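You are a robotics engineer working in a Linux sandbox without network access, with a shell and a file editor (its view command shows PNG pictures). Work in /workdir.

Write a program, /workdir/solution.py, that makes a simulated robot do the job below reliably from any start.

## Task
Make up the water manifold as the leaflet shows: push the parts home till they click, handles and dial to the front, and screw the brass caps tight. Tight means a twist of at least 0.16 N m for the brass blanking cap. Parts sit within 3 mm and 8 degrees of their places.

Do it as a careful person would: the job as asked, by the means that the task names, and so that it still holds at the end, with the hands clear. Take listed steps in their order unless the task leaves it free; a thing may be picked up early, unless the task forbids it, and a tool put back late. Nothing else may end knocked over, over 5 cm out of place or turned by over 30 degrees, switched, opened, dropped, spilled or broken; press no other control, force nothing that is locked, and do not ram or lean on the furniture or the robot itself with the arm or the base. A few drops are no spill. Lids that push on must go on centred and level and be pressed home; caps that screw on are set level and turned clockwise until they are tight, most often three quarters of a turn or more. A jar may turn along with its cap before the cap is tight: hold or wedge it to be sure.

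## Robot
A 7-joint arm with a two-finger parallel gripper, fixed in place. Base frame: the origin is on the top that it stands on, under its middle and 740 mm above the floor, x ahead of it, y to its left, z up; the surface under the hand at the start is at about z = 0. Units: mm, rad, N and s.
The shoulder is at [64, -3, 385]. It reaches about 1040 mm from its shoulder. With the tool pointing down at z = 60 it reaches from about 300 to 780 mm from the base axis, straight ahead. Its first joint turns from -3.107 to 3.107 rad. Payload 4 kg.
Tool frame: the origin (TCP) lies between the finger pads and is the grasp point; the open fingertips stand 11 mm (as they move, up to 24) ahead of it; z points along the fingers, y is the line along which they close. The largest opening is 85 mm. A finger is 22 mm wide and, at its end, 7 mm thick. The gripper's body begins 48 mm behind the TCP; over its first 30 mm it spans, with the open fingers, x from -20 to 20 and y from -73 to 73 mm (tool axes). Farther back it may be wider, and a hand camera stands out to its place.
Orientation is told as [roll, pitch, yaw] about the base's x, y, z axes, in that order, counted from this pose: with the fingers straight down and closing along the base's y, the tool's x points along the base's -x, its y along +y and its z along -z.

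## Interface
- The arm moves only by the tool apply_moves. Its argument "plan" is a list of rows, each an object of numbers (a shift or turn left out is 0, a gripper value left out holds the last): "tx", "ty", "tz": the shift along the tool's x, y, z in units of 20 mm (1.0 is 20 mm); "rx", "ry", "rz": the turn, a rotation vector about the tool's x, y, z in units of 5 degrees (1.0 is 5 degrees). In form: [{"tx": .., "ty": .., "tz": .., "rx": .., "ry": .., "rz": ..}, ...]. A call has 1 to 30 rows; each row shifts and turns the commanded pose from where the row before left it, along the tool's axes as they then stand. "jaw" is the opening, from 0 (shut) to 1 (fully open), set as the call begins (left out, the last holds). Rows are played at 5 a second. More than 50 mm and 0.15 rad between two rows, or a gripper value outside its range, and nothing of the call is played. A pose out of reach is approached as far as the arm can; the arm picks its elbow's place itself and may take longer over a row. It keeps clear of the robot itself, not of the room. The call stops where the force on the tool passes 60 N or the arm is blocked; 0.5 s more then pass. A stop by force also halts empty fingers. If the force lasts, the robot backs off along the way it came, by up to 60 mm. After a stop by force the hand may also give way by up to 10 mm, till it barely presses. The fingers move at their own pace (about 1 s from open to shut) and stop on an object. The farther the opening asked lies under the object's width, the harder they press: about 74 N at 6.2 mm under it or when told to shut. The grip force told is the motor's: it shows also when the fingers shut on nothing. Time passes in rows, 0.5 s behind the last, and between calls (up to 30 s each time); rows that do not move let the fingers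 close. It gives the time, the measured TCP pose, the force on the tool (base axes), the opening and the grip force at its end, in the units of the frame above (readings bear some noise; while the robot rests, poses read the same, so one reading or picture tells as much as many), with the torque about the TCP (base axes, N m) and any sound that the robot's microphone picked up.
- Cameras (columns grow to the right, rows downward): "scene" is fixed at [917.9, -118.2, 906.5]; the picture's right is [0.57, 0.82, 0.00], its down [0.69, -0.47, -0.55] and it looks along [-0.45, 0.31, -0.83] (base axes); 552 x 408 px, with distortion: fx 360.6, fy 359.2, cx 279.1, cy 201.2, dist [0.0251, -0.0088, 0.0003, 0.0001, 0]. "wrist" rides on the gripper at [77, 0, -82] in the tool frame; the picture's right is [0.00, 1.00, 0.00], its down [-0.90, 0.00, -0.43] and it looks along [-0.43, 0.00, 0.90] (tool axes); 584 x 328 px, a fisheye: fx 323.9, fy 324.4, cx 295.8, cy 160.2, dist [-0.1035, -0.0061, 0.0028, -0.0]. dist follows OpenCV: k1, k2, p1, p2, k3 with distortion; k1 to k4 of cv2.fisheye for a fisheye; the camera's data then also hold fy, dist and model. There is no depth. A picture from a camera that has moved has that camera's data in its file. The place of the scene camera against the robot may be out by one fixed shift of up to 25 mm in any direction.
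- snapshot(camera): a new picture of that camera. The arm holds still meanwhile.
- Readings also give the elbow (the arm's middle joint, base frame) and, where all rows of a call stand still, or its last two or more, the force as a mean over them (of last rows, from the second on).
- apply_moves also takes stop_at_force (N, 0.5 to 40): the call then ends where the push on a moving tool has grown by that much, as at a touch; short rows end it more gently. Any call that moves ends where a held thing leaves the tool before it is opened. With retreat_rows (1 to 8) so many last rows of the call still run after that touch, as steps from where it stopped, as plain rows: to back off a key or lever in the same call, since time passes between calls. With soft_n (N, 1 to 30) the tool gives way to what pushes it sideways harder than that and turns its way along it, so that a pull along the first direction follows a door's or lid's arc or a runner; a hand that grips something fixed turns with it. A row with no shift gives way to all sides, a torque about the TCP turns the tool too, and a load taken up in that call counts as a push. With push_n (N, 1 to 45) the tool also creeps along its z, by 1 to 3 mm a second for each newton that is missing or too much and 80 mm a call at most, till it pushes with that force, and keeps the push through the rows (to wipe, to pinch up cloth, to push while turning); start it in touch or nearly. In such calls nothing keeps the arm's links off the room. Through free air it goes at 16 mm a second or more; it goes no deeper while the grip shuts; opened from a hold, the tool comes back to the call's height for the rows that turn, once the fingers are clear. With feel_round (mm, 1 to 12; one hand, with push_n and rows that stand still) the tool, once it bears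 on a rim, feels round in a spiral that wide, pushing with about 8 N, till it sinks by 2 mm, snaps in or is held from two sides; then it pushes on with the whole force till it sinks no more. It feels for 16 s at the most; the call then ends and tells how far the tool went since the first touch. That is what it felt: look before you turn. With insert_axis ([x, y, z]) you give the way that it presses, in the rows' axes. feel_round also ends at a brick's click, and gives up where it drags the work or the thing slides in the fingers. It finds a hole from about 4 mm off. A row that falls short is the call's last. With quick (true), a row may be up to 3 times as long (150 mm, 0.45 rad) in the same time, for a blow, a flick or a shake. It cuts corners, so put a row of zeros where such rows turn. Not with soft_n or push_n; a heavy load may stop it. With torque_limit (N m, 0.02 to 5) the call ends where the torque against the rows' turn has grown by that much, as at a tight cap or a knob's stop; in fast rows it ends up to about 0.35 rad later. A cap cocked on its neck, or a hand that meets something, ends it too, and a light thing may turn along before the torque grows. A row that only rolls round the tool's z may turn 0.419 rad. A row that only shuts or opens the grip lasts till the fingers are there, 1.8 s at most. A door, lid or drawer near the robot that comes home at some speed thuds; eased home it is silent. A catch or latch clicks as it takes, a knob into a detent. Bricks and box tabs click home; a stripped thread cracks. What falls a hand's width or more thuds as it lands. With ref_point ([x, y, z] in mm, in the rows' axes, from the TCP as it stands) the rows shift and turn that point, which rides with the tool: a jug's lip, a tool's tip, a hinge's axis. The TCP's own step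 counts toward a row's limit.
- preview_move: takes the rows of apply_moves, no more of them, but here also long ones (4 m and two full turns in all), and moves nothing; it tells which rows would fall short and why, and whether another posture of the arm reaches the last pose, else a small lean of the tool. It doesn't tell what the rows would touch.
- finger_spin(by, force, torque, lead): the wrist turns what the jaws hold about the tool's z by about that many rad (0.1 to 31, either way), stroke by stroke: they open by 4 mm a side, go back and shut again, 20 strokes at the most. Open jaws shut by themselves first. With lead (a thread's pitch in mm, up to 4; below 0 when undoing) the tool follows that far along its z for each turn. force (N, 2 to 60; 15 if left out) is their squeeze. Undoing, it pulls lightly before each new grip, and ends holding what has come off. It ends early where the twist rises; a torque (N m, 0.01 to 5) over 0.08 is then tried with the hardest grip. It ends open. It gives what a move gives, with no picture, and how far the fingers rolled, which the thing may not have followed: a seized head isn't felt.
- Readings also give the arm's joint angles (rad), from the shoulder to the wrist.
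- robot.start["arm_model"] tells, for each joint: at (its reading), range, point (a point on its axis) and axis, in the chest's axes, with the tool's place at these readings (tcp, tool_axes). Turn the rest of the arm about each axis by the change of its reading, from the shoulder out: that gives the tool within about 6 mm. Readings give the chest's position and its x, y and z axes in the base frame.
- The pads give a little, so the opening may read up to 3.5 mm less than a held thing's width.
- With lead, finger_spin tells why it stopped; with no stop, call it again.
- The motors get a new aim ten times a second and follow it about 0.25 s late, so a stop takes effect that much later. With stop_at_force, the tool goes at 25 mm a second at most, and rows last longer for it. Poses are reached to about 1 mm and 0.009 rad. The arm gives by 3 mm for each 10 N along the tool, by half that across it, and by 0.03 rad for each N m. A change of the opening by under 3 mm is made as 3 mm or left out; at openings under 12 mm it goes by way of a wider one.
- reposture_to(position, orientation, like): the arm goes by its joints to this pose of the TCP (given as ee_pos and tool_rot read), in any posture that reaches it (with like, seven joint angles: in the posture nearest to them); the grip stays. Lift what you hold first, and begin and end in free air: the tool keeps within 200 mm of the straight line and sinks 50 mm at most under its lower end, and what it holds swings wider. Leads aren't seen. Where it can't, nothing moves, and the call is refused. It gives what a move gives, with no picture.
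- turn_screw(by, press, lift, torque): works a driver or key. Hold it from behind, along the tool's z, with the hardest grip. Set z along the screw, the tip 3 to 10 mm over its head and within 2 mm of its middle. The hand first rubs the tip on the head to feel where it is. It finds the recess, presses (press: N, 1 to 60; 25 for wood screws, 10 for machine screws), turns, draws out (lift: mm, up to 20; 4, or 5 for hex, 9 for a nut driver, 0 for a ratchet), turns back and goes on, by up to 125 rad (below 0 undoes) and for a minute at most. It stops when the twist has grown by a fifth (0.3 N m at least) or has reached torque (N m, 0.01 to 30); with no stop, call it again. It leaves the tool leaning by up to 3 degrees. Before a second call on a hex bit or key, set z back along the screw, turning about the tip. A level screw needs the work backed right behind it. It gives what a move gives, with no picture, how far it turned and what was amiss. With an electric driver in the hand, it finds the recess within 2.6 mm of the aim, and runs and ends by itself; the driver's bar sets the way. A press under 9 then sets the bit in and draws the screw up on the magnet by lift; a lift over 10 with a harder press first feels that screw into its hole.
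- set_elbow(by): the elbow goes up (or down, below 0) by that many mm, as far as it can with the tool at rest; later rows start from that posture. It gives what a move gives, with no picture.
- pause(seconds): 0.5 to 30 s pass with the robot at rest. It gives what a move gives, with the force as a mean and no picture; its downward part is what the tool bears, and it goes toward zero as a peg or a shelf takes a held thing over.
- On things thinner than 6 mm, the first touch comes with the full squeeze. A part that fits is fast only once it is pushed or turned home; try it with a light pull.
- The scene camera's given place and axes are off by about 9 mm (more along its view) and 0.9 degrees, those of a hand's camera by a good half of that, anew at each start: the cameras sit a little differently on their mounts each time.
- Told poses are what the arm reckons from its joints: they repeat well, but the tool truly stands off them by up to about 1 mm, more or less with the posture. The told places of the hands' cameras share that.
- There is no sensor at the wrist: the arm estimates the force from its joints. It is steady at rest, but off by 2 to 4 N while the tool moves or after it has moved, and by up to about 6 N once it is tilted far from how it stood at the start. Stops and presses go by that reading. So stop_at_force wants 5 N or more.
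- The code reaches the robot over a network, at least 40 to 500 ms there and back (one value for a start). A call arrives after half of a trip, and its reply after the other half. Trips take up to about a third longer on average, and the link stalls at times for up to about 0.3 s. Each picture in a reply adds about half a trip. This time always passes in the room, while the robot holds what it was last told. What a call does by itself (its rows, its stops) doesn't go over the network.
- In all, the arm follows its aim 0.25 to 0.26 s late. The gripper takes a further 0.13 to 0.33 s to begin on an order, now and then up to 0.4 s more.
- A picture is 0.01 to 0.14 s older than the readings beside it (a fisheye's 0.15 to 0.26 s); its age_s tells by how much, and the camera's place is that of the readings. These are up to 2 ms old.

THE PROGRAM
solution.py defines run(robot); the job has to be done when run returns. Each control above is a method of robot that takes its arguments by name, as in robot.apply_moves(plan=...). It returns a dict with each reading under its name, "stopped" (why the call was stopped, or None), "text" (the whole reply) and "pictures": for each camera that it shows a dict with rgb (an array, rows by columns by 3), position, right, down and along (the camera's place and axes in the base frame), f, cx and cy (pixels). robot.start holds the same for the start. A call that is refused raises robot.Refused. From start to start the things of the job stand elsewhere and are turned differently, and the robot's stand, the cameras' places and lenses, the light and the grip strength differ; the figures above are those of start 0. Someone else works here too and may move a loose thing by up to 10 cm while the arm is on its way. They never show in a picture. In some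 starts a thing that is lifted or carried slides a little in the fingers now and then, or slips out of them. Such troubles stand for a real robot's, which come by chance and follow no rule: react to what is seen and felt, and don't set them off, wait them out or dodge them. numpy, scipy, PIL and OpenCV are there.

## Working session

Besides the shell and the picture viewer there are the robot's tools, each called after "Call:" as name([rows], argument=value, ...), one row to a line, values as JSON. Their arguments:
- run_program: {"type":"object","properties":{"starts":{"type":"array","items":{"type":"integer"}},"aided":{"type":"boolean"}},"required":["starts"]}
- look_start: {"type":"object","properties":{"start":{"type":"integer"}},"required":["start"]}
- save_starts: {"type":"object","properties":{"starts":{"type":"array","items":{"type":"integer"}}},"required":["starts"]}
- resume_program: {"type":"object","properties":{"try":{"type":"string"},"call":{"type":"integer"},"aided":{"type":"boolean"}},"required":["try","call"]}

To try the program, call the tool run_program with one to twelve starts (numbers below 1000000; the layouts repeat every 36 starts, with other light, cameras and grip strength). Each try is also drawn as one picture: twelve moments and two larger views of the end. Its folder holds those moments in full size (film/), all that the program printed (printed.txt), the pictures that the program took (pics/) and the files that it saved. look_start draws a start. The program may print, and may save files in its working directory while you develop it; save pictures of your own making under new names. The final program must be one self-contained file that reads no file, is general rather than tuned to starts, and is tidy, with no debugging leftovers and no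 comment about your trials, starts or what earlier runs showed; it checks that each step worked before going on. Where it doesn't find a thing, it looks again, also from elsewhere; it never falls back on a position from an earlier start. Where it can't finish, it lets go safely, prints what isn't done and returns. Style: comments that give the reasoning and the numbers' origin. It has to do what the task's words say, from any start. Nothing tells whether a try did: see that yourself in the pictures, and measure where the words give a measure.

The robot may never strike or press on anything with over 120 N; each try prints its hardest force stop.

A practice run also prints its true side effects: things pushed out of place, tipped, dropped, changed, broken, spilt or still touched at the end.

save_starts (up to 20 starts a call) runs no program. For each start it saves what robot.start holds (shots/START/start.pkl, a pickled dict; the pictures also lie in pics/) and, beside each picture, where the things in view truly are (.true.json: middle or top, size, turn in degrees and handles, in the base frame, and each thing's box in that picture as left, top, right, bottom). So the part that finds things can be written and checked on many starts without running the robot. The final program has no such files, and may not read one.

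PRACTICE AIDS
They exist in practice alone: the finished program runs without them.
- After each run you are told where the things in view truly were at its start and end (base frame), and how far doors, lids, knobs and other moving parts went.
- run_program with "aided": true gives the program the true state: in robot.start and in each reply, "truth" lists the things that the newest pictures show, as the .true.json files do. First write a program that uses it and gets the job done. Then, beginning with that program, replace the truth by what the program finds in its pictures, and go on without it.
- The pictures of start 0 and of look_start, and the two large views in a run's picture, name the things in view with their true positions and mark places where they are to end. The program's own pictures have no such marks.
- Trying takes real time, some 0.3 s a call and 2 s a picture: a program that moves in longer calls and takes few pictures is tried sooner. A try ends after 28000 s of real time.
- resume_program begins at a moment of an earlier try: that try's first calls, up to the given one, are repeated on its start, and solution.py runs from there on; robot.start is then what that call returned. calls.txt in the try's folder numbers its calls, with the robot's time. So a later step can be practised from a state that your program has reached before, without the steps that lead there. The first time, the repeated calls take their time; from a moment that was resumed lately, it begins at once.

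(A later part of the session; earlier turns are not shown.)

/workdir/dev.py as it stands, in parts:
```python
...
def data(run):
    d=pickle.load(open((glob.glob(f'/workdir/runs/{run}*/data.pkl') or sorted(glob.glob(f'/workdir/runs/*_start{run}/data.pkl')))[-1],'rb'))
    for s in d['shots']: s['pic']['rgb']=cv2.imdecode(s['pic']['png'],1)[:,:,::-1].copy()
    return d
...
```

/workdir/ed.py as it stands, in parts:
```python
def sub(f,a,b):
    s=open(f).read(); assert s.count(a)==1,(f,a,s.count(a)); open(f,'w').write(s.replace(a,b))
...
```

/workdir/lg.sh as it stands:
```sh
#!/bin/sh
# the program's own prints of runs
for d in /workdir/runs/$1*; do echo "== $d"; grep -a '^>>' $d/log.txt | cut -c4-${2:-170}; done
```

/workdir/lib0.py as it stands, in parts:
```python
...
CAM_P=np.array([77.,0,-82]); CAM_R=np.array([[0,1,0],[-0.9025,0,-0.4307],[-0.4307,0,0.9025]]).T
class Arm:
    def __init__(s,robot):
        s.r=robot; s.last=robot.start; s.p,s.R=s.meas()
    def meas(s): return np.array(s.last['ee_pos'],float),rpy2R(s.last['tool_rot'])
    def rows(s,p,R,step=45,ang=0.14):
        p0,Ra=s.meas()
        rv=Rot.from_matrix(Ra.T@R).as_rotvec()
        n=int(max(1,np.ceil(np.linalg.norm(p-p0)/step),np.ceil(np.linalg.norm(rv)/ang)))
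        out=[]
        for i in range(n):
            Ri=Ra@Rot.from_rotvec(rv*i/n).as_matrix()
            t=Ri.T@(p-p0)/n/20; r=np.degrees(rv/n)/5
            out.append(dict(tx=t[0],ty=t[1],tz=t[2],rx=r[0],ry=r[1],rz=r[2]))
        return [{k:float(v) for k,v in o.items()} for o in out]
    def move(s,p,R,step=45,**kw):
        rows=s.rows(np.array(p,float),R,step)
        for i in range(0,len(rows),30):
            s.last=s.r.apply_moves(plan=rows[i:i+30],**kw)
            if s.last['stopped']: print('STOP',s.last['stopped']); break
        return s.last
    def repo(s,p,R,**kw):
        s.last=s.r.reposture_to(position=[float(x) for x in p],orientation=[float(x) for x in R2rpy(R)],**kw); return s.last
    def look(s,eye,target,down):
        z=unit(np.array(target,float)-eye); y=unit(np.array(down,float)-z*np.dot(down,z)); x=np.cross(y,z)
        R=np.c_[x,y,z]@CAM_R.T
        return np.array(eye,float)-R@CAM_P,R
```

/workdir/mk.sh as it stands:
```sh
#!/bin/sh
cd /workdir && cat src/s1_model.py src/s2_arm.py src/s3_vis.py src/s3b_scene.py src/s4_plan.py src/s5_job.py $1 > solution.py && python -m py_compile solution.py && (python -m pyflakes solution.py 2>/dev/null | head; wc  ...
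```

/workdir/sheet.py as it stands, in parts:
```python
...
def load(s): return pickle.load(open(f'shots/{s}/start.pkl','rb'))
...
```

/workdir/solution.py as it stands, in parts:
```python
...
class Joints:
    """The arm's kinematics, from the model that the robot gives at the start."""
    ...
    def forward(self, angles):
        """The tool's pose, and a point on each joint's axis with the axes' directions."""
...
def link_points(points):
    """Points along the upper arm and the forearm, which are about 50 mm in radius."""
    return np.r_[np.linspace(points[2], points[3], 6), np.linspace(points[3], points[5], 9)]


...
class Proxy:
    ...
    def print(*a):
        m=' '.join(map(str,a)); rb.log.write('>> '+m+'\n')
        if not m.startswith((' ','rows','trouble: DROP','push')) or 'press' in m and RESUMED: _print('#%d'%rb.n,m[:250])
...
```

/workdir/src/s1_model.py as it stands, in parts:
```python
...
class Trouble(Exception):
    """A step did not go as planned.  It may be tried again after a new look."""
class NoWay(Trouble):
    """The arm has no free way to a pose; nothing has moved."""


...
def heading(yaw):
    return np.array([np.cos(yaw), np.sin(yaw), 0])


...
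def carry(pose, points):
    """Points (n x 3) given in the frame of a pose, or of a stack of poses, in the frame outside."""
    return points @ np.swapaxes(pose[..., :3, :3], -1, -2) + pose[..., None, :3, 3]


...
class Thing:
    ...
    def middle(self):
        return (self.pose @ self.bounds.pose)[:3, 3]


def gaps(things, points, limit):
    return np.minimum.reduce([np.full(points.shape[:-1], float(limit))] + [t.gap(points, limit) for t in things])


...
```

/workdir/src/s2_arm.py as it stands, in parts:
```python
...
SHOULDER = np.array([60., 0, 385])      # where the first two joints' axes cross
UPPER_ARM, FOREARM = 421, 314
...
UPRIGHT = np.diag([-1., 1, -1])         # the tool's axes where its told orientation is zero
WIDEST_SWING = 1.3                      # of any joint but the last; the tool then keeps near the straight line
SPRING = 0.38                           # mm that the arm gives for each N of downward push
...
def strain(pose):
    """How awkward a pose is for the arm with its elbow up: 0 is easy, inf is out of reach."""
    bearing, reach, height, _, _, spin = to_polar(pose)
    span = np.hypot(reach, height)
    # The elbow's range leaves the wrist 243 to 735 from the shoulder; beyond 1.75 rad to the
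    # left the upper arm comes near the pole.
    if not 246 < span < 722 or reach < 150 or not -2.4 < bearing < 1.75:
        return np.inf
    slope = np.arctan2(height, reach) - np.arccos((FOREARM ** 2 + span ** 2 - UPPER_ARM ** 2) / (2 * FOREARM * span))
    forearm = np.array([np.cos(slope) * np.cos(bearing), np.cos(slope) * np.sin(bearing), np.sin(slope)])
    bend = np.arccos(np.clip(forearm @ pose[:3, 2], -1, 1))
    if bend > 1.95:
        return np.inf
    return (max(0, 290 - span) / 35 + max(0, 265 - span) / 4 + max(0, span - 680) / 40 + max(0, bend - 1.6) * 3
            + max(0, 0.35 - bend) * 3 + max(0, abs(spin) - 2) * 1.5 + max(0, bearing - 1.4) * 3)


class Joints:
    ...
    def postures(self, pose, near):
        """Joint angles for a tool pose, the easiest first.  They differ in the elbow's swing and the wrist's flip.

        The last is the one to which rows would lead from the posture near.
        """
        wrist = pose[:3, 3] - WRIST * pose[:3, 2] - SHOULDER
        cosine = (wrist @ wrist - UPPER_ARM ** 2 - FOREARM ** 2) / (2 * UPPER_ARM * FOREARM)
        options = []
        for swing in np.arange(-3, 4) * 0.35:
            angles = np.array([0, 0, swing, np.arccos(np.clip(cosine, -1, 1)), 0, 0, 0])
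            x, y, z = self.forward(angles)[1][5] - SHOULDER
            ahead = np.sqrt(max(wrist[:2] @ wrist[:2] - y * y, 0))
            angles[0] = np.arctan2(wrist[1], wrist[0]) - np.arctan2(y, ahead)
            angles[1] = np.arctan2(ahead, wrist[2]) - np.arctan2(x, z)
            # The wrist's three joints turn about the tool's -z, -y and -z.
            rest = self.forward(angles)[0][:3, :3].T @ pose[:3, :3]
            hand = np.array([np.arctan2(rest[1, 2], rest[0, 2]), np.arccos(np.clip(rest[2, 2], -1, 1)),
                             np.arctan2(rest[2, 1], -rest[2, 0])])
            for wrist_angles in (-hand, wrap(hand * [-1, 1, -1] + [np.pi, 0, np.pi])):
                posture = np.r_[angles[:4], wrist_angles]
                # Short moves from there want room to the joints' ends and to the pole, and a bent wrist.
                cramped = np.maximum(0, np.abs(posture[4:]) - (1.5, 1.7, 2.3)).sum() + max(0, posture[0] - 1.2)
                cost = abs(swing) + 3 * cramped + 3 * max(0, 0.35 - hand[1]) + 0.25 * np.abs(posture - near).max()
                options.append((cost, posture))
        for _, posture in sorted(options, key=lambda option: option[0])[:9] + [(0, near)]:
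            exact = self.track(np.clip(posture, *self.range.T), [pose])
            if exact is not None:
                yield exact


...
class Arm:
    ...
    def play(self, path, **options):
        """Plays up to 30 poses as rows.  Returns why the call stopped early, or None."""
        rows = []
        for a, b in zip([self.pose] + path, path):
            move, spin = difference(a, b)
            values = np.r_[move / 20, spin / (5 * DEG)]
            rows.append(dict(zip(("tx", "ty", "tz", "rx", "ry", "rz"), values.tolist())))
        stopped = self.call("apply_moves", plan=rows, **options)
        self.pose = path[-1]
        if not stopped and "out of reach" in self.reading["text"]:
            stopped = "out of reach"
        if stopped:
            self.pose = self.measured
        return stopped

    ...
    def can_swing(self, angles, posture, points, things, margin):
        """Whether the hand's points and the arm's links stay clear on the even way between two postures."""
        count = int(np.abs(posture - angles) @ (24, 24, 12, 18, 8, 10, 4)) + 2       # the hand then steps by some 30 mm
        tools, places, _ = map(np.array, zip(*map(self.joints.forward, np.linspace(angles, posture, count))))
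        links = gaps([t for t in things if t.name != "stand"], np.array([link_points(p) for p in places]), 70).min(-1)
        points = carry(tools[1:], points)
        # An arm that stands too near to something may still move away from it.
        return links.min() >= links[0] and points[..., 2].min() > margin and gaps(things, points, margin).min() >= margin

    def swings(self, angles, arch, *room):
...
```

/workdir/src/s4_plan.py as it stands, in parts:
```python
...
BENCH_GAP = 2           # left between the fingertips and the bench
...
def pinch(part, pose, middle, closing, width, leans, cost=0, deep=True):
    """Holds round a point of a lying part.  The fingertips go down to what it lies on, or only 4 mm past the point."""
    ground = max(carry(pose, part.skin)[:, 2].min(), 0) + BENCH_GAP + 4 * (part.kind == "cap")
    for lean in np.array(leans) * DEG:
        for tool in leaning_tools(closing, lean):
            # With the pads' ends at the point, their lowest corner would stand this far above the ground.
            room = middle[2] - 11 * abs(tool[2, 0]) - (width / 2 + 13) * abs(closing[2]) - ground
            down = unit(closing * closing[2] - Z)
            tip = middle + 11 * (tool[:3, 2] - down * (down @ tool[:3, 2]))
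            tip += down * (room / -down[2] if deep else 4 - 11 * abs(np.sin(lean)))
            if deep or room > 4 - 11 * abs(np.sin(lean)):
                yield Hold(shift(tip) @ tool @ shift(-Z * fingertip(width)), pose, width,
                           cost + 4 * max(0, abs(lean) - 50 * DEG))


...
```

```bash
cd /workdir; export OMP_NUM_THREADS=1 OPENBLAS_NUM_THREADS=1; cat t66.py | head -30; cat > t71.py <<'E'
import re,glob,pickle,numpy as np,sys
import solution as S
d=pickle.load(open('runs/058_start37/data.pkl','rb'))
J=S.Joints(d['start'])
def dist(q):
    p=J.forward(np.array(q))[1]; L=S.link_points(p); return np.hypot(*(L[:,:2]-(-58,175)).T).min(), p[3].round()
for f in sorted(glob.glob('runs/05[5-8]*/log.txt')):
    for l in open(f,errors='ignore'):
        if 'rows instead' in l:
            a,b=[eval(x) for x in re.findall(r'\[.*?\]',l)]
            print(f[5:17],a[:4],'%.0f'%dist(a)[0],b[:4],'%.0f'%dist(b)[0])
E
python t71.py | awk '!s[$0]++' | head -50
```

```text
# standing pipes / odd rests in far and close views
from t56 import *
import sys
def scene(run):
    d,cam,views,world=replay(run)
    def at(i):
        W=world(i); sc=Scene.__new__(Scene); sc.fixtures=W[:4]; sc.parts=W[4:]; _,sc.manifold,sc.rack,sc.leaflet=W[:4]; sc.walls=walls(); sc.walls.pose=sc.manifold.pose
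        sc.camera=cam; sc.arm=cam.arm; cam.arm.obstacles=sc.obstacles; sc.mirages=[]; return sc
    return d,views,at
if __name__=='__main__':
  for run,c,first,k in (('057_start38',(258,484,48),10,0),('057_start44',(496,-100,33),None,3),('057_start47',(241,286,61),None,1),('057_start53',(321,232,33),None,1)):
    d,views,at=scene(run); c=np.array(c,float); out=[]
    ii=[i for i in range(len(views)) if d['poses'][i][4+k][1] is None and i>8 and 'find_parts' in views[i].label]
    if k==3: ii=[i for i in ii if d['poses'][i][6][2]]
    n=0
    for i in ii[:40]:
        sc=at(i); v=views[i]; p=sc.parts[k]
        vis=v.shows(c[None],sc.known(),rim=20)[0]
        if not vis and n>5: continue
        n+=not vis
        sc.identify(p,Chart([v],sc.known(),sc.manifold.pose,BENCH,3.5))
        sl=np.degrees(np.arccos(unit(v.eye-c)[2]))
        out.append('%d:%s%s'%(i,'%.0f/%.0fdeg'%(np.linalg.norm(v.eye-c),sl) if vis else '-', '' if p.pose is None else '=%s%s'%('U' if is_upright(p.pose) else 'L',(p.middle-c).round().astype(int).tolist())))
    print(run,' '.join(out),flush=True)
056_start118 [-0.18, -0.23, -0.05, 2.17] 164 [-0.34, -0.27, 0.0, 2.22] 143
056_start123 [-1.21, -0.12, -0.18, 2.24] 160 [-1.15, -0.28, 0.0, 2.23] 97
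056_start123 [-1.23, -0.13, -0.19, 2.24] 156 [-1.16, -0.28, 0.0, 2.22] 97
056_start123 [-1.22, -0.13, -0.17, 2.24] 156 [-1.16, -0.28, 0.0, 2.23] 97
056_start123 [-0.82, -0.2, 0.02, 2.15] 131 [-0.86, -0.22, 0.02, 2.16] 121
056_start123 [-0.72, -0.22, 0.13, 2.16] 127 [-0.79, -0.23, 0.09, 2.16] 120
056_start123 [-0.66, -0.24, 0.19, 2.16] 124 [-0.86, -0.25, 0.06, 2.16] 110
056_start123 [-0.61, -0.26, 0.26, 2.17] 121 [-0.8, -0.27, 0.13, 2.17] 105
056_start123 [-0.55, -0.29, 0.3, 2.17] 118 [-1.0, -0.27, 0.0, 2.17] 99
056_start123 [-1.16, -0.12, -0.14, 2.24] 160 [-1.16, -0.28, 0.0, 2.23] 97
056_start123 [-1.23, -0.13, -0.2, 2.24] 156 [-1.15, -0.28, 0.0, 2.23] 97
056_start123 [-1.25, -0.12, -0.2, 2.24] 160 [-1.16, -0.28, 0.0, 2.22] 97
056_start123 [-1.24, -0.13, -0.2, 2.24] 156 [-1.15, -0.28, 0.0, 2.23] 97
056_start128 [-0.33, -0.18, 0.04, 2.12] 162 [-0.41, -0.21, 0.02, 2.21] 149
056_start128 [-0.15, -0.22, 0.23, 2.22] 169 [-0.5, -0.24, 0.0, 2.3] 134
056_start138 [-0.18, -0.25, 0.06, 2.23] 162 [-0.29, -0.29, 0.0, 2.33] 146
056_start143 [-0.7, -0.05, 0.05, 2.15] 193 [-0.71, -0.17, 0.03, 2.19] 146
056_start143 [-0.29, -0.2, 0.37, 2.21] 162 [-0.73, -0.29, 0.0, 2.23] 102
056_start149 [-0.74, -0.15, 0.06, 2.1] 153 [-0.91, -0.18, 0.03, 2.19] 137
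056_start149 [-0.63, -0.19, 0.27, 2.19] 143 [-1.08, -0.2, 0.0, 2.28] 127
057_start38/ [-0.84, -0.19, 0.07, 2.13] 134 [-0.98, -0.25, 0.04, 2.19] 107
057_start38/ [-0.58, -0.28, 0.33, 2.19] 119 [-1.11, -0.31, 0.0, 2.24] 84
057_start38/ [-0.54, -0.14, 0.14, 2.02] 163 [-0.9, -0.26, 0.0, 2.16] 104
057_start38/ [-0.67, -0.18, 0.05, 2.17] 144 [-0.8, -0.29, 0.0, 2.23] 97
057_start38/ [-0.38, -0.22, 0.03, 2.14] 149 [-0.58, -0.35, 0.0, 2.25] 100
057_start38/ [-0.49, -0.26, -0.0, 2.23] 130 [-0.7, -0.28, -0.0, 2.24] 107
057_start38/ [-0.53, -0.29, 0.12, 2.24] 120 [-0.92, -0.3, 0.0, 2.25] 88
057_start41/ [-0.69, -0.14, 0.05, 2.09] 158 [-0.84, -0.16, 0.02, 2.18] 146
057_start41/ [-0.69, -0.17, 0.16, 2.18] 147 [-1.0, -0.19, 0.0, 2.27] 131
057_start41/ [-0.58, -0.09, 0.17, 2.19] 180 [-0.77, -0.17, 0.07, 2.2] 144
057_start41/ [-0.61, -0.18, 0.2, 2.2] 147 [-0.8, -0.25, 0.1, 2.21] 112
057_start41/ [-0.14, -0.34, 0.56, 2.22] 163 [-0.99, -0.33, 0.0, 2.22] 75
057_start44/ [-0.87, -0.17, 0.07, 2.14] 142 [-1.09, -0.2, -0.01, 2.16] 127
057_start44/ [-1.6, -0.21, -0.41, 2.15] 142 [-1.46, -0.24, -0.2, 2.18] 126
057_start44/ [-1.77, -0.26, -0.43, 2.18] 149 [-1.33, -0.26, 0.0, 2.21] 112
057_start44/ [-0.55, -0.12, 0.03, 2.01] 169 [-0.58, -0.21, 0.0, 2.13] 138
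057_start44/ [-0.3, -0.1, 0.08, 2.27] 184 [-0.37, -0.21, 0.04, 2.26] 152
057_start44/ [-0.12, -0.23, 0.24, 2.27] 171 [-0.45, -0.33, 0.0, 2.25] 121
057_start44/ [-0.12, -0.25, 0.02, 2.18] 168 [-0.33, -0.24, 0.0, 2.16] 149
057_start44/ [-0.11, -0.25, 0.17, 2.17] 170 [-0.37, -0.25, 0.13, 2.16] 144
057_start44/ [-0.13, -0.27, 0.31, 2.16] 166 [-0.64, -0.24, 0.09, 2.14] 125
057_start44/ [-0.14, -0.29, 0.45, 2.15] 164 [-0.65, -0.26, 0.23, 2.14] 118
057_start44/ [-0.16, -0.32, 0.56, 2.14] 161 [-1.16, -0.23, 0.0, 2.12] 116
057_start44/ [-0.4, -0.13, 0.1, 2.06] 172 [-0.74, -0.2, 0.05, 2.12] 133
057_start44/ [-0.13, -0.25, 0.52, 2.13] 169 [-1.08, -0.26, 0.0, 2.17] 103
057_start44/ [-0.99, -0.14, 0.09, 2.04] 153 [-1.08, -0.26, 0.0, 2.17] 103
057_start44/ [-1.74, -0.2, 0.04, 2.25] 156 [-1.7, -0.28, 0.02, 2.24] 141
057_start44/ [-1.87, -0.28, -0.1, 2.23] 160 [-1.66, -0.35, 0.0, 2.23] 129
057_start44/ [-0.52, -0.14, -0.02, 2.02] 163 [-0.5, -0.25, 0.0, 2.15] 132
057_start44/ [-1.35, -0.17, 0.1, 2.13] 145 [-1.63, -0.24, 0.0, 2.2] 140
```

```bash
cd /workdir; cat runs/05[5-8]*/log.txt | grep -a '^#' | grep -av snapshot | sed 's/.*q=\[[^]]*\] *//' | sed 's/[0-9.]\+/N/g' | sort | uniq -c | sort -rn | cut -c1-220 | head -30; echo; cat runs/05[5-8]*/log.txt | grep -a '^>> trouble' | sed 's/[-0-9.]\+/N/g; s/\[.*//' | sed -E 's/(long|short) pipe|(blue|red|green) valve|coupler|gauge|cap/P/g' | sort | uniq -c | sort -rn | cut -c1-200 | head -40
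```

```text
  31475 
    482 stopped in row N: the force on the tool changed by as much as was asked; the commanded pose now lies on the row's line, as far along as the tool got
    339 snap 
     56 the twist at the wrist rose to the torque asked for
     40 thud 
     19 the held thing left the tool; the commanded pose is now the measured one
     15 OUT OF REACH
     13 stopped in row N: the held thing left the tool; the commanded pose is now the measured one
      8 thud the held thing left the tool; the commanded pose is now the measured one
      8 stopped in row N: it sank and bears again, or is held from two sides; the commanded pose is now the measured one
      3 thud, thud 
      3 the arm was blocked (arm near the robot's body); the commanded pose is now the measured one
      1 thud, thud the held thing left the tool; the commanded pose is now the measured one
      1 thud stopped in row N: the held thing left the tool; the commanded pose is now the measured one
      1 the force on the tool passed its limit at N N (the readings are from after the stop); the commanded pose is now the measured one
      1 the arm was blocked (hand on something outside); the commanded pose is now the measured one
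      1 stopped in row N: the arm was blocked; the commanded pose is now the measured one

    101 >> trouble: DROPPED P at 
     28 >> trouble: the held thing left the tool; the commanded pose is now the measured one
     21 >> trouble: the jaws closed to N mm, which is not the P
     21 >> trouble: not to be seen: P
     18 >> trouble: a close look does not bear out the P
     15 >> trouble: the hand finds no hold on the P
     14 >> trouble: stopped in row N: the held thing left the tool; the commanded pose is now the measured one
     12 >> trouble: out of reach
     11 >> trouble: the P is no longer where it was
     10 >> trouble: no place from which to look
      5 >> trouble: something stands in the arm's way
      4 >> trouble: the hand cannot turn the P
      4 >> trouble: the P is still not within the hand's reach
      3 >> trouble: the arm was blocked (arm near the robot's body); the commanded pose is now the measured one
      3 >> trouble: the P does not go onto its seat
      1 >> trouble: the force on the tool passed its limit at N N (the readings are from after the stop); the commanded pose is now the measured one
      1 >> trouble: the arm was blocked (hand on something outside); the commanded pose is now the measured one
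      1 >> trouble: the arm has no free way
      1 >> trouble: the P is caught
      1 >> trouble: stopped in row N: the arm was blocked; the commanded pose is now the measured one
```

```bash
cd /workdir; export OMP_NUM_THREADS=1 OPENBLAS_NUM_THREADS=1; grep -a -B3 "arm near the robot's body); the commanded pose is now the measured one$" runs/05[5-8]*/log.txt | grep -av '>>' | sed "s/reposture_to {.*}/swing/" | cut -c1-200 | head -16; cp -r src src_058
python - <<'E'
from ed import *
sub(m,'''"""The arm has no free way to a pose; nothing has moved."""''','''"""The arm has no free way to a pose, or it has turned out to be beyond its reach."""''')
sub(arm,'''WIDEST_SWING =''','''POLE = np.array([-58., 175])            # the robot keeps its elbow some 150 from this pole of its own
WIDEST_SWING =''')
sub(arm,'''    return (max(0, 290 - span) / 35 + max(0, 265 - span) / 4 + max(0, span - 680) / 40 + max(0, bend - 1.6) * 3
            + max(0, 0.35 - bend) * 3 + max(0, abs(spin) - 2) * 1.5 + max(0, bearing - 1.4) * 3)''',
'''    elbow = SHOULDER + reach * heading(bearing) - FOREARM * forearm
    return (max(0, 290 - span) / 35 + max(0, 265 - span) / 4 + max(0, span - 680) / 40 + max(0, bend - 1.6) * 3
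            + max(0, 0.35 - bend) * 3 + max(0, abs(spin) - 2) * 1.5 + max(0, bearing - 1.4) * 3
            + max(0, 160 - np.linalg.norm(elbow[:2] - POLE)) / 8)''')
sub(arm,'''                cost = abs(swing) + 3 * cramped + 3 * max(0, 0.35 - hand[1]) + 0.25 * np.abs(posture - near).max()
''','''                cramped += max(0, 160 - np.linalg.norm(self.forward(angles)[1][3, :2] - POLE)) / 60
                cost = abs(swing) + 3 * cramped + 3 * max(0, 0.35 - hand[1]) + 0.25 * np.abs(posture - near).max()
''')
sub(arm,'''            if stopped:
                raise Trouble(stopped)
        move, spin''','''            if stopped:
                raise (NoWay if "out of reach" in stopped or "robot's body" in stopped else Trouble)(stopped)
        move, spin''')
sub(arm,'''        points = carry(tools[1:], points)
        # An arm that stands too near to something may still move away from it.
        return links.min() >= links[0] and points[..., 2].min() > margin and gaps(things, points, margin).min() >= margin
''','''        elbow = np.minimum(np.linalg.norm(places[:, 3, :2] - POLE, axis=1), 130)
        points = carry(tools[1:], points)
        # An arm that stands too near to something may still move away from it.
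        return (links.min() >= links[0] and elbow.min() >= elbow[0]
                and points[..., 2].min() > margin and gaps(things, points, margin).min() >= margin)
''')
sub(pl,'''    ground = max(carry(pose, part.skin)[:, 2].min(), 0) + BENCH_GAP + 4 * (part.kind == "cap")
''','''    ground = max(carry(pose, part.skin)[:, 2].min(), 0) + BENCH_GAP + 4 * (part.kind == "cap")
    if part.kind == "valve":
        # Deeper down the jaws would meet the lever of a valve that lies on it.
        ground = max(ground, middle[2] - 14)
''')
E
./mk.sh src/d_wrap.py; cat t60.py; cat t68.py
```

```text
runs/057_start47/log.txt-#388 785.4 swing p=[658.0, 344.1, 383.9] F=[-1.3, 1.9, 1.7] w=85.3 q=[0.7, 0.8, 0.0, 0.9, 0.4, 1.2, -1.7]  
runs/057_start47/log.txt-#389 786.5 pause {'seconds': 0.5} p=[657.7, 344.4, 383.7] F=[-2.2, 1.1, 1.0] w=85.3 q=[0.7, 0.8, 0.0, 0.9, 0.4, 1.2, -1.7]  
runs/057_start47/log.txt-#390 snapshot 103 find_parts/logged
runs/057_start47/log.txt:#391 794.9 swing p=[66.9, -102.4, 383.1] F=[-2.2, -0.4, 0.5] w=85.3 q=[-1.1, 0.1, 0.1, 2.1, 0.1, 1.6, -2.3]  the arm was blocked (arm near the robot's body); the commanded pos
--
runs/057_start53/log.txt-#160 359.4 swing p=[72.6, 226.8, 360.2] F=[-0.3, 0.8, 0.2] w=85.1 q=[1.2, -0.3, -0.0, 2.3, -0.2, 1.0, -0.6]  
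runs/057_start53/log.txt-#161 360.6 pause {'seconds': 0.5} p=[72.7, 226.9, 360.0] F=[0.2, 0.1, 0.3] w=85.1 q=[1.2, -0.3, -0.0, 2.3, -0.2, 1.0, -0.6]  
runs/057_start53/log.txt-#162 snapshot 36 find_parts/logged
runs/057_start53/log.txt:#163 367.1 swing p=[154.1, -12.2, 371.3] F=[-0.3, -1.7, 1.2] w=85.1 q=[-0.2, 0.0, 0.3, 2.2, -0.1, 1.6, -0.3]  the arm was blocked (arm near the robot's body); the commanded po
--
runs/057_start53/log.txt-#1367 2952.2 apply_moves4  p=[-17.7, -177.2, 391.6] F=[-0.1, -1.8, -0.2] w=85.1 q=[-1.9, -0.3, -0.2, 2.2, 0.1, 1.2, -0.9]  
runs/057_start53/log.txt-#1368 2953.3 pause {'seconds': 0.5} p=[-17.1, -177.3, 391.8] F=[-0.2, -2.1, -0.3] w=85.1 q=[-1.9, -0.3, -0.2, 2.2, 0.1, 1.2, -0.9]  
runs/057_start53/log.txt-#1369 snapshot 378 find_parts/logged
runs/057_start53/log.txt:#1370 2957.3 swing p=[-18.0, -267.0, 384.8] F=[-1.8, -2.2, -0.6] w=85.1 q=[-1.9, -0.3, 0.0, 2.2, -0.0, 0.9, -0.6]  the arm was blocked (arm near the robot's body); the command
2200 solution.py
# planner sweep over fallen poses: t60.py first last [show]
from dev import *
from multiprocessing import Pool
def case(seed):
    rng=np.random.default_rng(seed); l=seed%36
    st=cam0.load(l); B,W=true_world(layout(l)); K=kit(); k=rng.choice([0,1,2,3,4,5,6,4,5,6,7,7,8,9,10,11,11])
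    for i,q in enumerate(K):
        p=[t for t in W if t.name==q.name and not getattr(t,'used',0)]
        if not p: continue
        p=p[0]; p.used=1; p.seat=B@shift([q.place[0],0,q.place[1]])@turn(-Z*np.pi/2)
        if i<k: p.pose=p.seat; p.seated=True
        if i==k: part=p
    try: p=part
    except NameError: return None
    others=[t for t in W if t is not p]; m0=p.middle.copy()
    name=rng.choice([n for n in p.rests for _ in range(1 if (is_upright(p.rests[n]) and p.kind!='cap') else 4)])
    for _ in range(200):
        c=m0+(p.seat[:3,3]-m0)*rng.uniform(0,1)+rng.normal(0,50,3); c[2]=0
        loc=np.linalg.inv(B)@np.r_[c,1]; on=abs(loc[0])<BOARD[0] and abs(loc[1])<BOARD[1]
        p.pose=shift(c+12*on*Z)@turn(Z*rng.uniform(0,7))@p.rests[name]@turn(Z*(0 if p.has_front else rng.uniform(0,7)))
        if gaps(others,carry(p.pose,p.skin),3).min()>-0.6: break
    else: return None
    if rng.uniform()<0.4 and not p.has_front and name=='lying':     # rolls until it meets something
        way=np.cross(Z,p.pose[:3,2])*rng.choice([-1,1])
        for _ in range(150):
            q=shift(way)@p.pose; loc=np.linalg.inv(B)@q@p.bounds.pose
            if gaps(others,carry(q,p.skin)+0.7*Z,3).min()<0 or (on and not(abs(loc[0,3])<BOARD[0] and abs(loc[1,3])<BOARD[1])): break
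            p.pose=q
    return l,st,B,W,p,name
def one(seed):
    c=case(seed)
    if not c: return seed,'none',''
    l,st,B,W,p,name=c; others=[t for t in W if t is not p]
    arm=Arm(FakeRobot(st),lambda:W); pl=Planner(arm); t0=time.time()
    cur=from_polar(to_polar(B@DOWN)[0],400,200,0,0,0); start=(cur,arm.plan(arm.pose,arm.angles,cur,85)[2])
    desc='%s %s at %s r%.0f gap%.0f'%(p.name,name,(np.linalg.inv(B)@p.pose@p.bounds.pose)[:3,3].round().tolist(),np.hypot(*(p.middle-SHOULDER)[:2]),gaps(others,carry(p.pose,p.skin),30).min()); seq=[]
    for _ in range(6):
        leans=gaps(others,carry(p.pose,p.skin),3).min()<1.5
        for kind,margin in (('fit',7),('rest',7),('fit',2.5),('rest',2.5),('push',0),('rest',1)):
            r=(not leans and pl.fitting(p,p.pose,p.seat,start,margin)) if kind=='fit' else pl.resting(p,p.seat,B,start,margin) if kind=='rest' else pl.pushing(p)
            if r: break
        if not r: return seed,'FAIL',desc+' '+' '.join(seq)
        seq.append('%s%.0f'%(kind,margin))
        if kind=='fit': return seed,'ok',desc+' '+' '.join(seq)+' %.0fs'%(time.time()-t0)
        if kind=='rest': p.pose=r[1]
        else:
            p.pose=shift(unit((r[1]-r[0])[:3,3])*PUSH)@p.pose; loc=(np.linalg.inv(B)@p.pose@p.bounds.pose)[:3,3]
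            if not(abs(loc[0])<BOARD[0] and abs(loc[1])<BOARD[1]): p.pose=shift(-Z*carry(p.pose,p.skin)[:,2].min().clip(0))@p.pose
    return seed,'LOOP',desc+' '+' '.join(seq)
if __name__=='__main__':
    n={}
    for seed,r,txt in Pool(2).imap_unordered(one,eval(sys.argv[1])):
        key=r+' '+' '.join(w for w in txt.split() if w[:3] in('fit','res','pus')); n[key]=n.get(key,0)+1
        if r not in('ok','none') or len(sys.argv)>2: print(seed,r,txt,flush=True)
    print(sorted(n.items(),key=lambda x:-x[1]))
# planner on one given pose: t68.py start name x y z yaw(axis, deg) [k seated]
from dev import *
import resource
def world(l,k):
    st=cam0.load(l); B,W=true_world(layout(l)); K=kit()
    for i,q in enumerate(K):
        p=[t for t in W if t.name==q.name and not getattr(t,'used',0)]
        if not p: continue
        p=p[0]; p.used=1; p.seat=B@shift([q.place[0],0,q.place[1]])@turn(-Z*np.pi/2)
        if i<k: p.pose=p.seat; p.seated=True
        if i==k: part=p
    return st,B,W,part
if __name__=='__main__':
    l,k=int(sys.argv[1])%36,int(sys.argv[2]); x,y,z,yaw=map(float,sys.argv[3:7])
    st,B,W,p=world(l,k); p.pose=shift([x,y,z])@turn(Z*yaw*DEG)@p.rests[sys.argv[7] if len(sys.argv)>7 else 'lying']
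    arm=Arm(FakeRobot(st),lambda:W); pl=Planner(arm)
    cur=from_polar(to_polar(B@DOWN)[0],400,200,0,0,0); start=(cur,arm.plan(arm.pose,arm.angles,cur,85)[2])
    print(p.name,p.middle,'gap',gaps([t for t in W if t is not p],carry(p.pose,p.skin),30).min())
    cv2.imwrite('v/a.png',topview(W,p.middle)[:,:,::-1])
    for kind,margin in (('fit',7),('rest',7),('fit',2.5),('rest',2.5),('push',0),('rest',1)):
        t=time.time(); r=pl.fitting(p,p.pose,p.seat,start,margin) if kind=='fit' else pl.resting(p,p.seat,B,start,margin) if kind=='rest' else pl.pushing(p)
        print(kind,margin,bool(r),'%.0fs'%(time.time()-t),resource.getrusage(0).ru_maxrss//1000,'MB',flush=True)
```

```bash
cd /workdir; export OMP_NUM_THREADS=1 OPENBLAS_NUM_THREADS=1; python - <<'E'
from ed import *
sub(arm,'''                raise (NoWay if "out of reach" in stopped or "robot's body" in stopped else Trouble)(stopped)
''','''                raise mishap(stopped)
''')
sub(arm,'''                if stopped:
                    raise Trouble(stopped)
                return
''','''                if stopped:
                    raise mishap(stopped)
                return
''')
sub(arm,'''class Arm:
''','''def mishap(stopped):
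    """The error for a move that was stopped.  The robot's own limits only rule out that one way."""
    return (NoWay if "out of reach" in stopped or "robot's body" in stopped else Trouble)(stopped)


class Arm:
''')
E
./mk.sh src/d_wrap.py; ./lg.sh 058_start68 | tail -32; python - <<'E'
import pickle,numpy as np
d=pickle.load(open('/workdir/runs/058_start68/data.pkl','rb'))
np.set_printoptions(precision=2,suppress=True)
last=None
for i,P in enumerate(d['poses']):
    for n,p,s in P[4:8]:
        if n=='short pipe' and p is not None and not s and p[2,3]<12 and abs(p[2,2])<0.5:
            k=tuple((p[:2,3]/10).round())
            if k!=last: print(i,p[:3,3],p[:3,2]); last=k
print(d['poses'][-1][1])
E
```

```text
2205 solution.py
rows instead of a swing [-1.42, -0.15, 0.09, 1.91, -0.19, 1.1, 0.18] [-1.57, -0.24, 0.04, 2.07, -0.22, 1.07, 0.2]
rows instead of a swing [-1.92, -0.25, -0.2, 2.07, -0.32, 1.1, 0.34] [-1.72, -0.34, 0.0, 2.23, -0.25, 1.03, 0.23]
  sides long pipe [(1.44, [-0.5, 0.0, -2.0], 0.0), (1.45, [-0.4, -0.1, -2.0], 0.0), (1.44, [88.4, 36.4, -1.7], -0.01), (1.44, [88.5, 36.3, -1.8], -0.0)] [ 327.3 -258.1
  insert long pipe: touched False at [-0.2 -0.2  6.7] F [ 1.9  1.6 -1.1] [ 0.1 -0.5]
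  press long pipe: lean 0 0.8/[-1, -1, 6] 1.1/[-2, 0, 12] 0.9/[-2, 1, 20] 0.8/[-2, 1, 28] 0.7/[0, 3, 33] -0.3/[4, 6, 40] [-0.3 -1.4] snap
trouble: DROPPED short pipe at [ 257. -219.  162.]
rows instead of a swing [-1.43, -0.15, 0.08, 1.91, -0.18, 1.1, 0.17] [-1.57, -0.24, 0.04, 2.07, -0.22, 1.07, 0.2]
rows instead of a swing [-1.92, -0.25, -0.2, 2.06, -0.31, 1.09, 0.33] [-1.72, -0.34, 0.0, 2.23, -0.25, 1.03, 0.23]
rows instead of a swing [-1.93, -0.34, -0.13, 2.22, -0.32, 1.06, 0.34] [-1.71, -0.33, -0.11, 2.22, -0.3, 1.02, 0.35]
rows instead of a swing [-1.86, -0.34, -0.22, 2.22, -0.35, 1.04, 0.42] [-1.48, -0.33, -0.1, 2.22, -0.29, 0.99, 0.36]
rows instead of a swing [-1.75, -0.34, -0.27, 2.22, -0.38, 1.03, 0.5] [-1.39, -0.33, -0.17, 2.22, -0.32, 0.97, 0.44]
rows instead of a swing [-1.76, -0.36, -0.4, 2.22, -0.44, 1.04, 0.61] [-1.03, -0.31, -0.07, 2.22, -0.25, 0.92, 0.38]
rows instead of a swing [-1.74, -0.37, -0.51, 2.21, -0.51, 1.05, 0.74] [-1.34, -0.35, -0.38, 2.21, -0.43, 0.98, 0.66]
rows instead of a swing [-1.68, -0.41, -0.56, 2.21, -0.56, 1.08, 0.86] [-0.94, -0.32, -0.26, 2.21, -0.35, 0.91, 0.58]
rows instead of a swing [-1.61, -0.44, -0.62, 2.2, -0.62, 1.1, 0.97] [-0.87, -0.36, -0.31, 2.21, -0.41, 0.94, 0.69]
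rows instead of a swing [-1.53, -0.5, -0.63, 2.2, -0.68, 1.16, 1.09] [-0.13, -0.27, 0.0, 2.22, -0.19, 0.78, 0.42]
  insert short pipe: touched False at [ 0.2 -0.5  8.1] F [-3.9 -2.   1.2] [-0.  0.]
  press short pipe: lean 0 0.8/[0, 0, 5] 0.7/[-1, 0, 10] 0.6/[-1, 2, 18] 0.5/[-1, 2, 23] -0.2/[0, 3, 28] [-0.2 -0.5] thudsnap
  insert long pipe: touched False at [-0.1  0.   7.4] F [-0.3 -0.1 -0.3] [ 0.7 -0.1]
  press long pipe: lean 0 1.1/[-1, 0, 5] 1.0/[-1, 0, 9] 0.8/[-2, 1, 16] -0.1/[-1, 3, 20] [-0.1 -1.8] snap
trouble: DROPPED short pipe at [ 206. -430.  163.]
  sides short pipe [(1.44, [-1.8, 0.4, -2.6], 0.02), (1.44, [-1.7, 0.4, -2.6], 0.02), (1.44, [-56.2, -37.2, -0.9], -0.03), (1.44, [-56.2, -37.0, -1.2], -0.02)] [ 265.6
trouble: the held thing left the tool; the commanded pose is now the measured one
push short pipe [ 476. -826.   29.] [ 430. -808.   29.]
push short pipe [ 467. -829.   28.] [ 418. -818.   28.]
trouble: the hand finds no hold on the short pipe
trouble: the hand finds no hold on the short pipe
trouble: the hand finds no hold on the short pipe
trouble: the hand finds no hold on the short pipe
trouble: the hand finds no hold on the short pipe
trouble: the hand finds no hold on the short pipe
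not done: short pipe, blue valve, red valve, green valve, coupler, cap, cap, cap, gauge
27 [ 273.14 -291.41    7.5 ] [0.83 0.56 0.  ]
29 [482.39 137.26   7.5 ] [-0.87 -0.5   0.  ]
42 [ -55.46 -575.25    7.5 ] [0.87 0.5  0.  ]
47 [ 431.05 -887.64    7.5 ] [0.51 0.86 0.  ]
50 [ 420.69 -896.17    7.5 ] [0.12 0.99 0.  ]
('manifold', array([[  -0.  ,    1.  ,    0.  ,  213.37],
       [  -1.  ,   -0.  ,    0.  , -318.99],
       [   0.  ,    0.  ,    1.  ,    0.  ],
       [   0.  ,    0.  ,    0.  ,    1.  ]]), 0)
```

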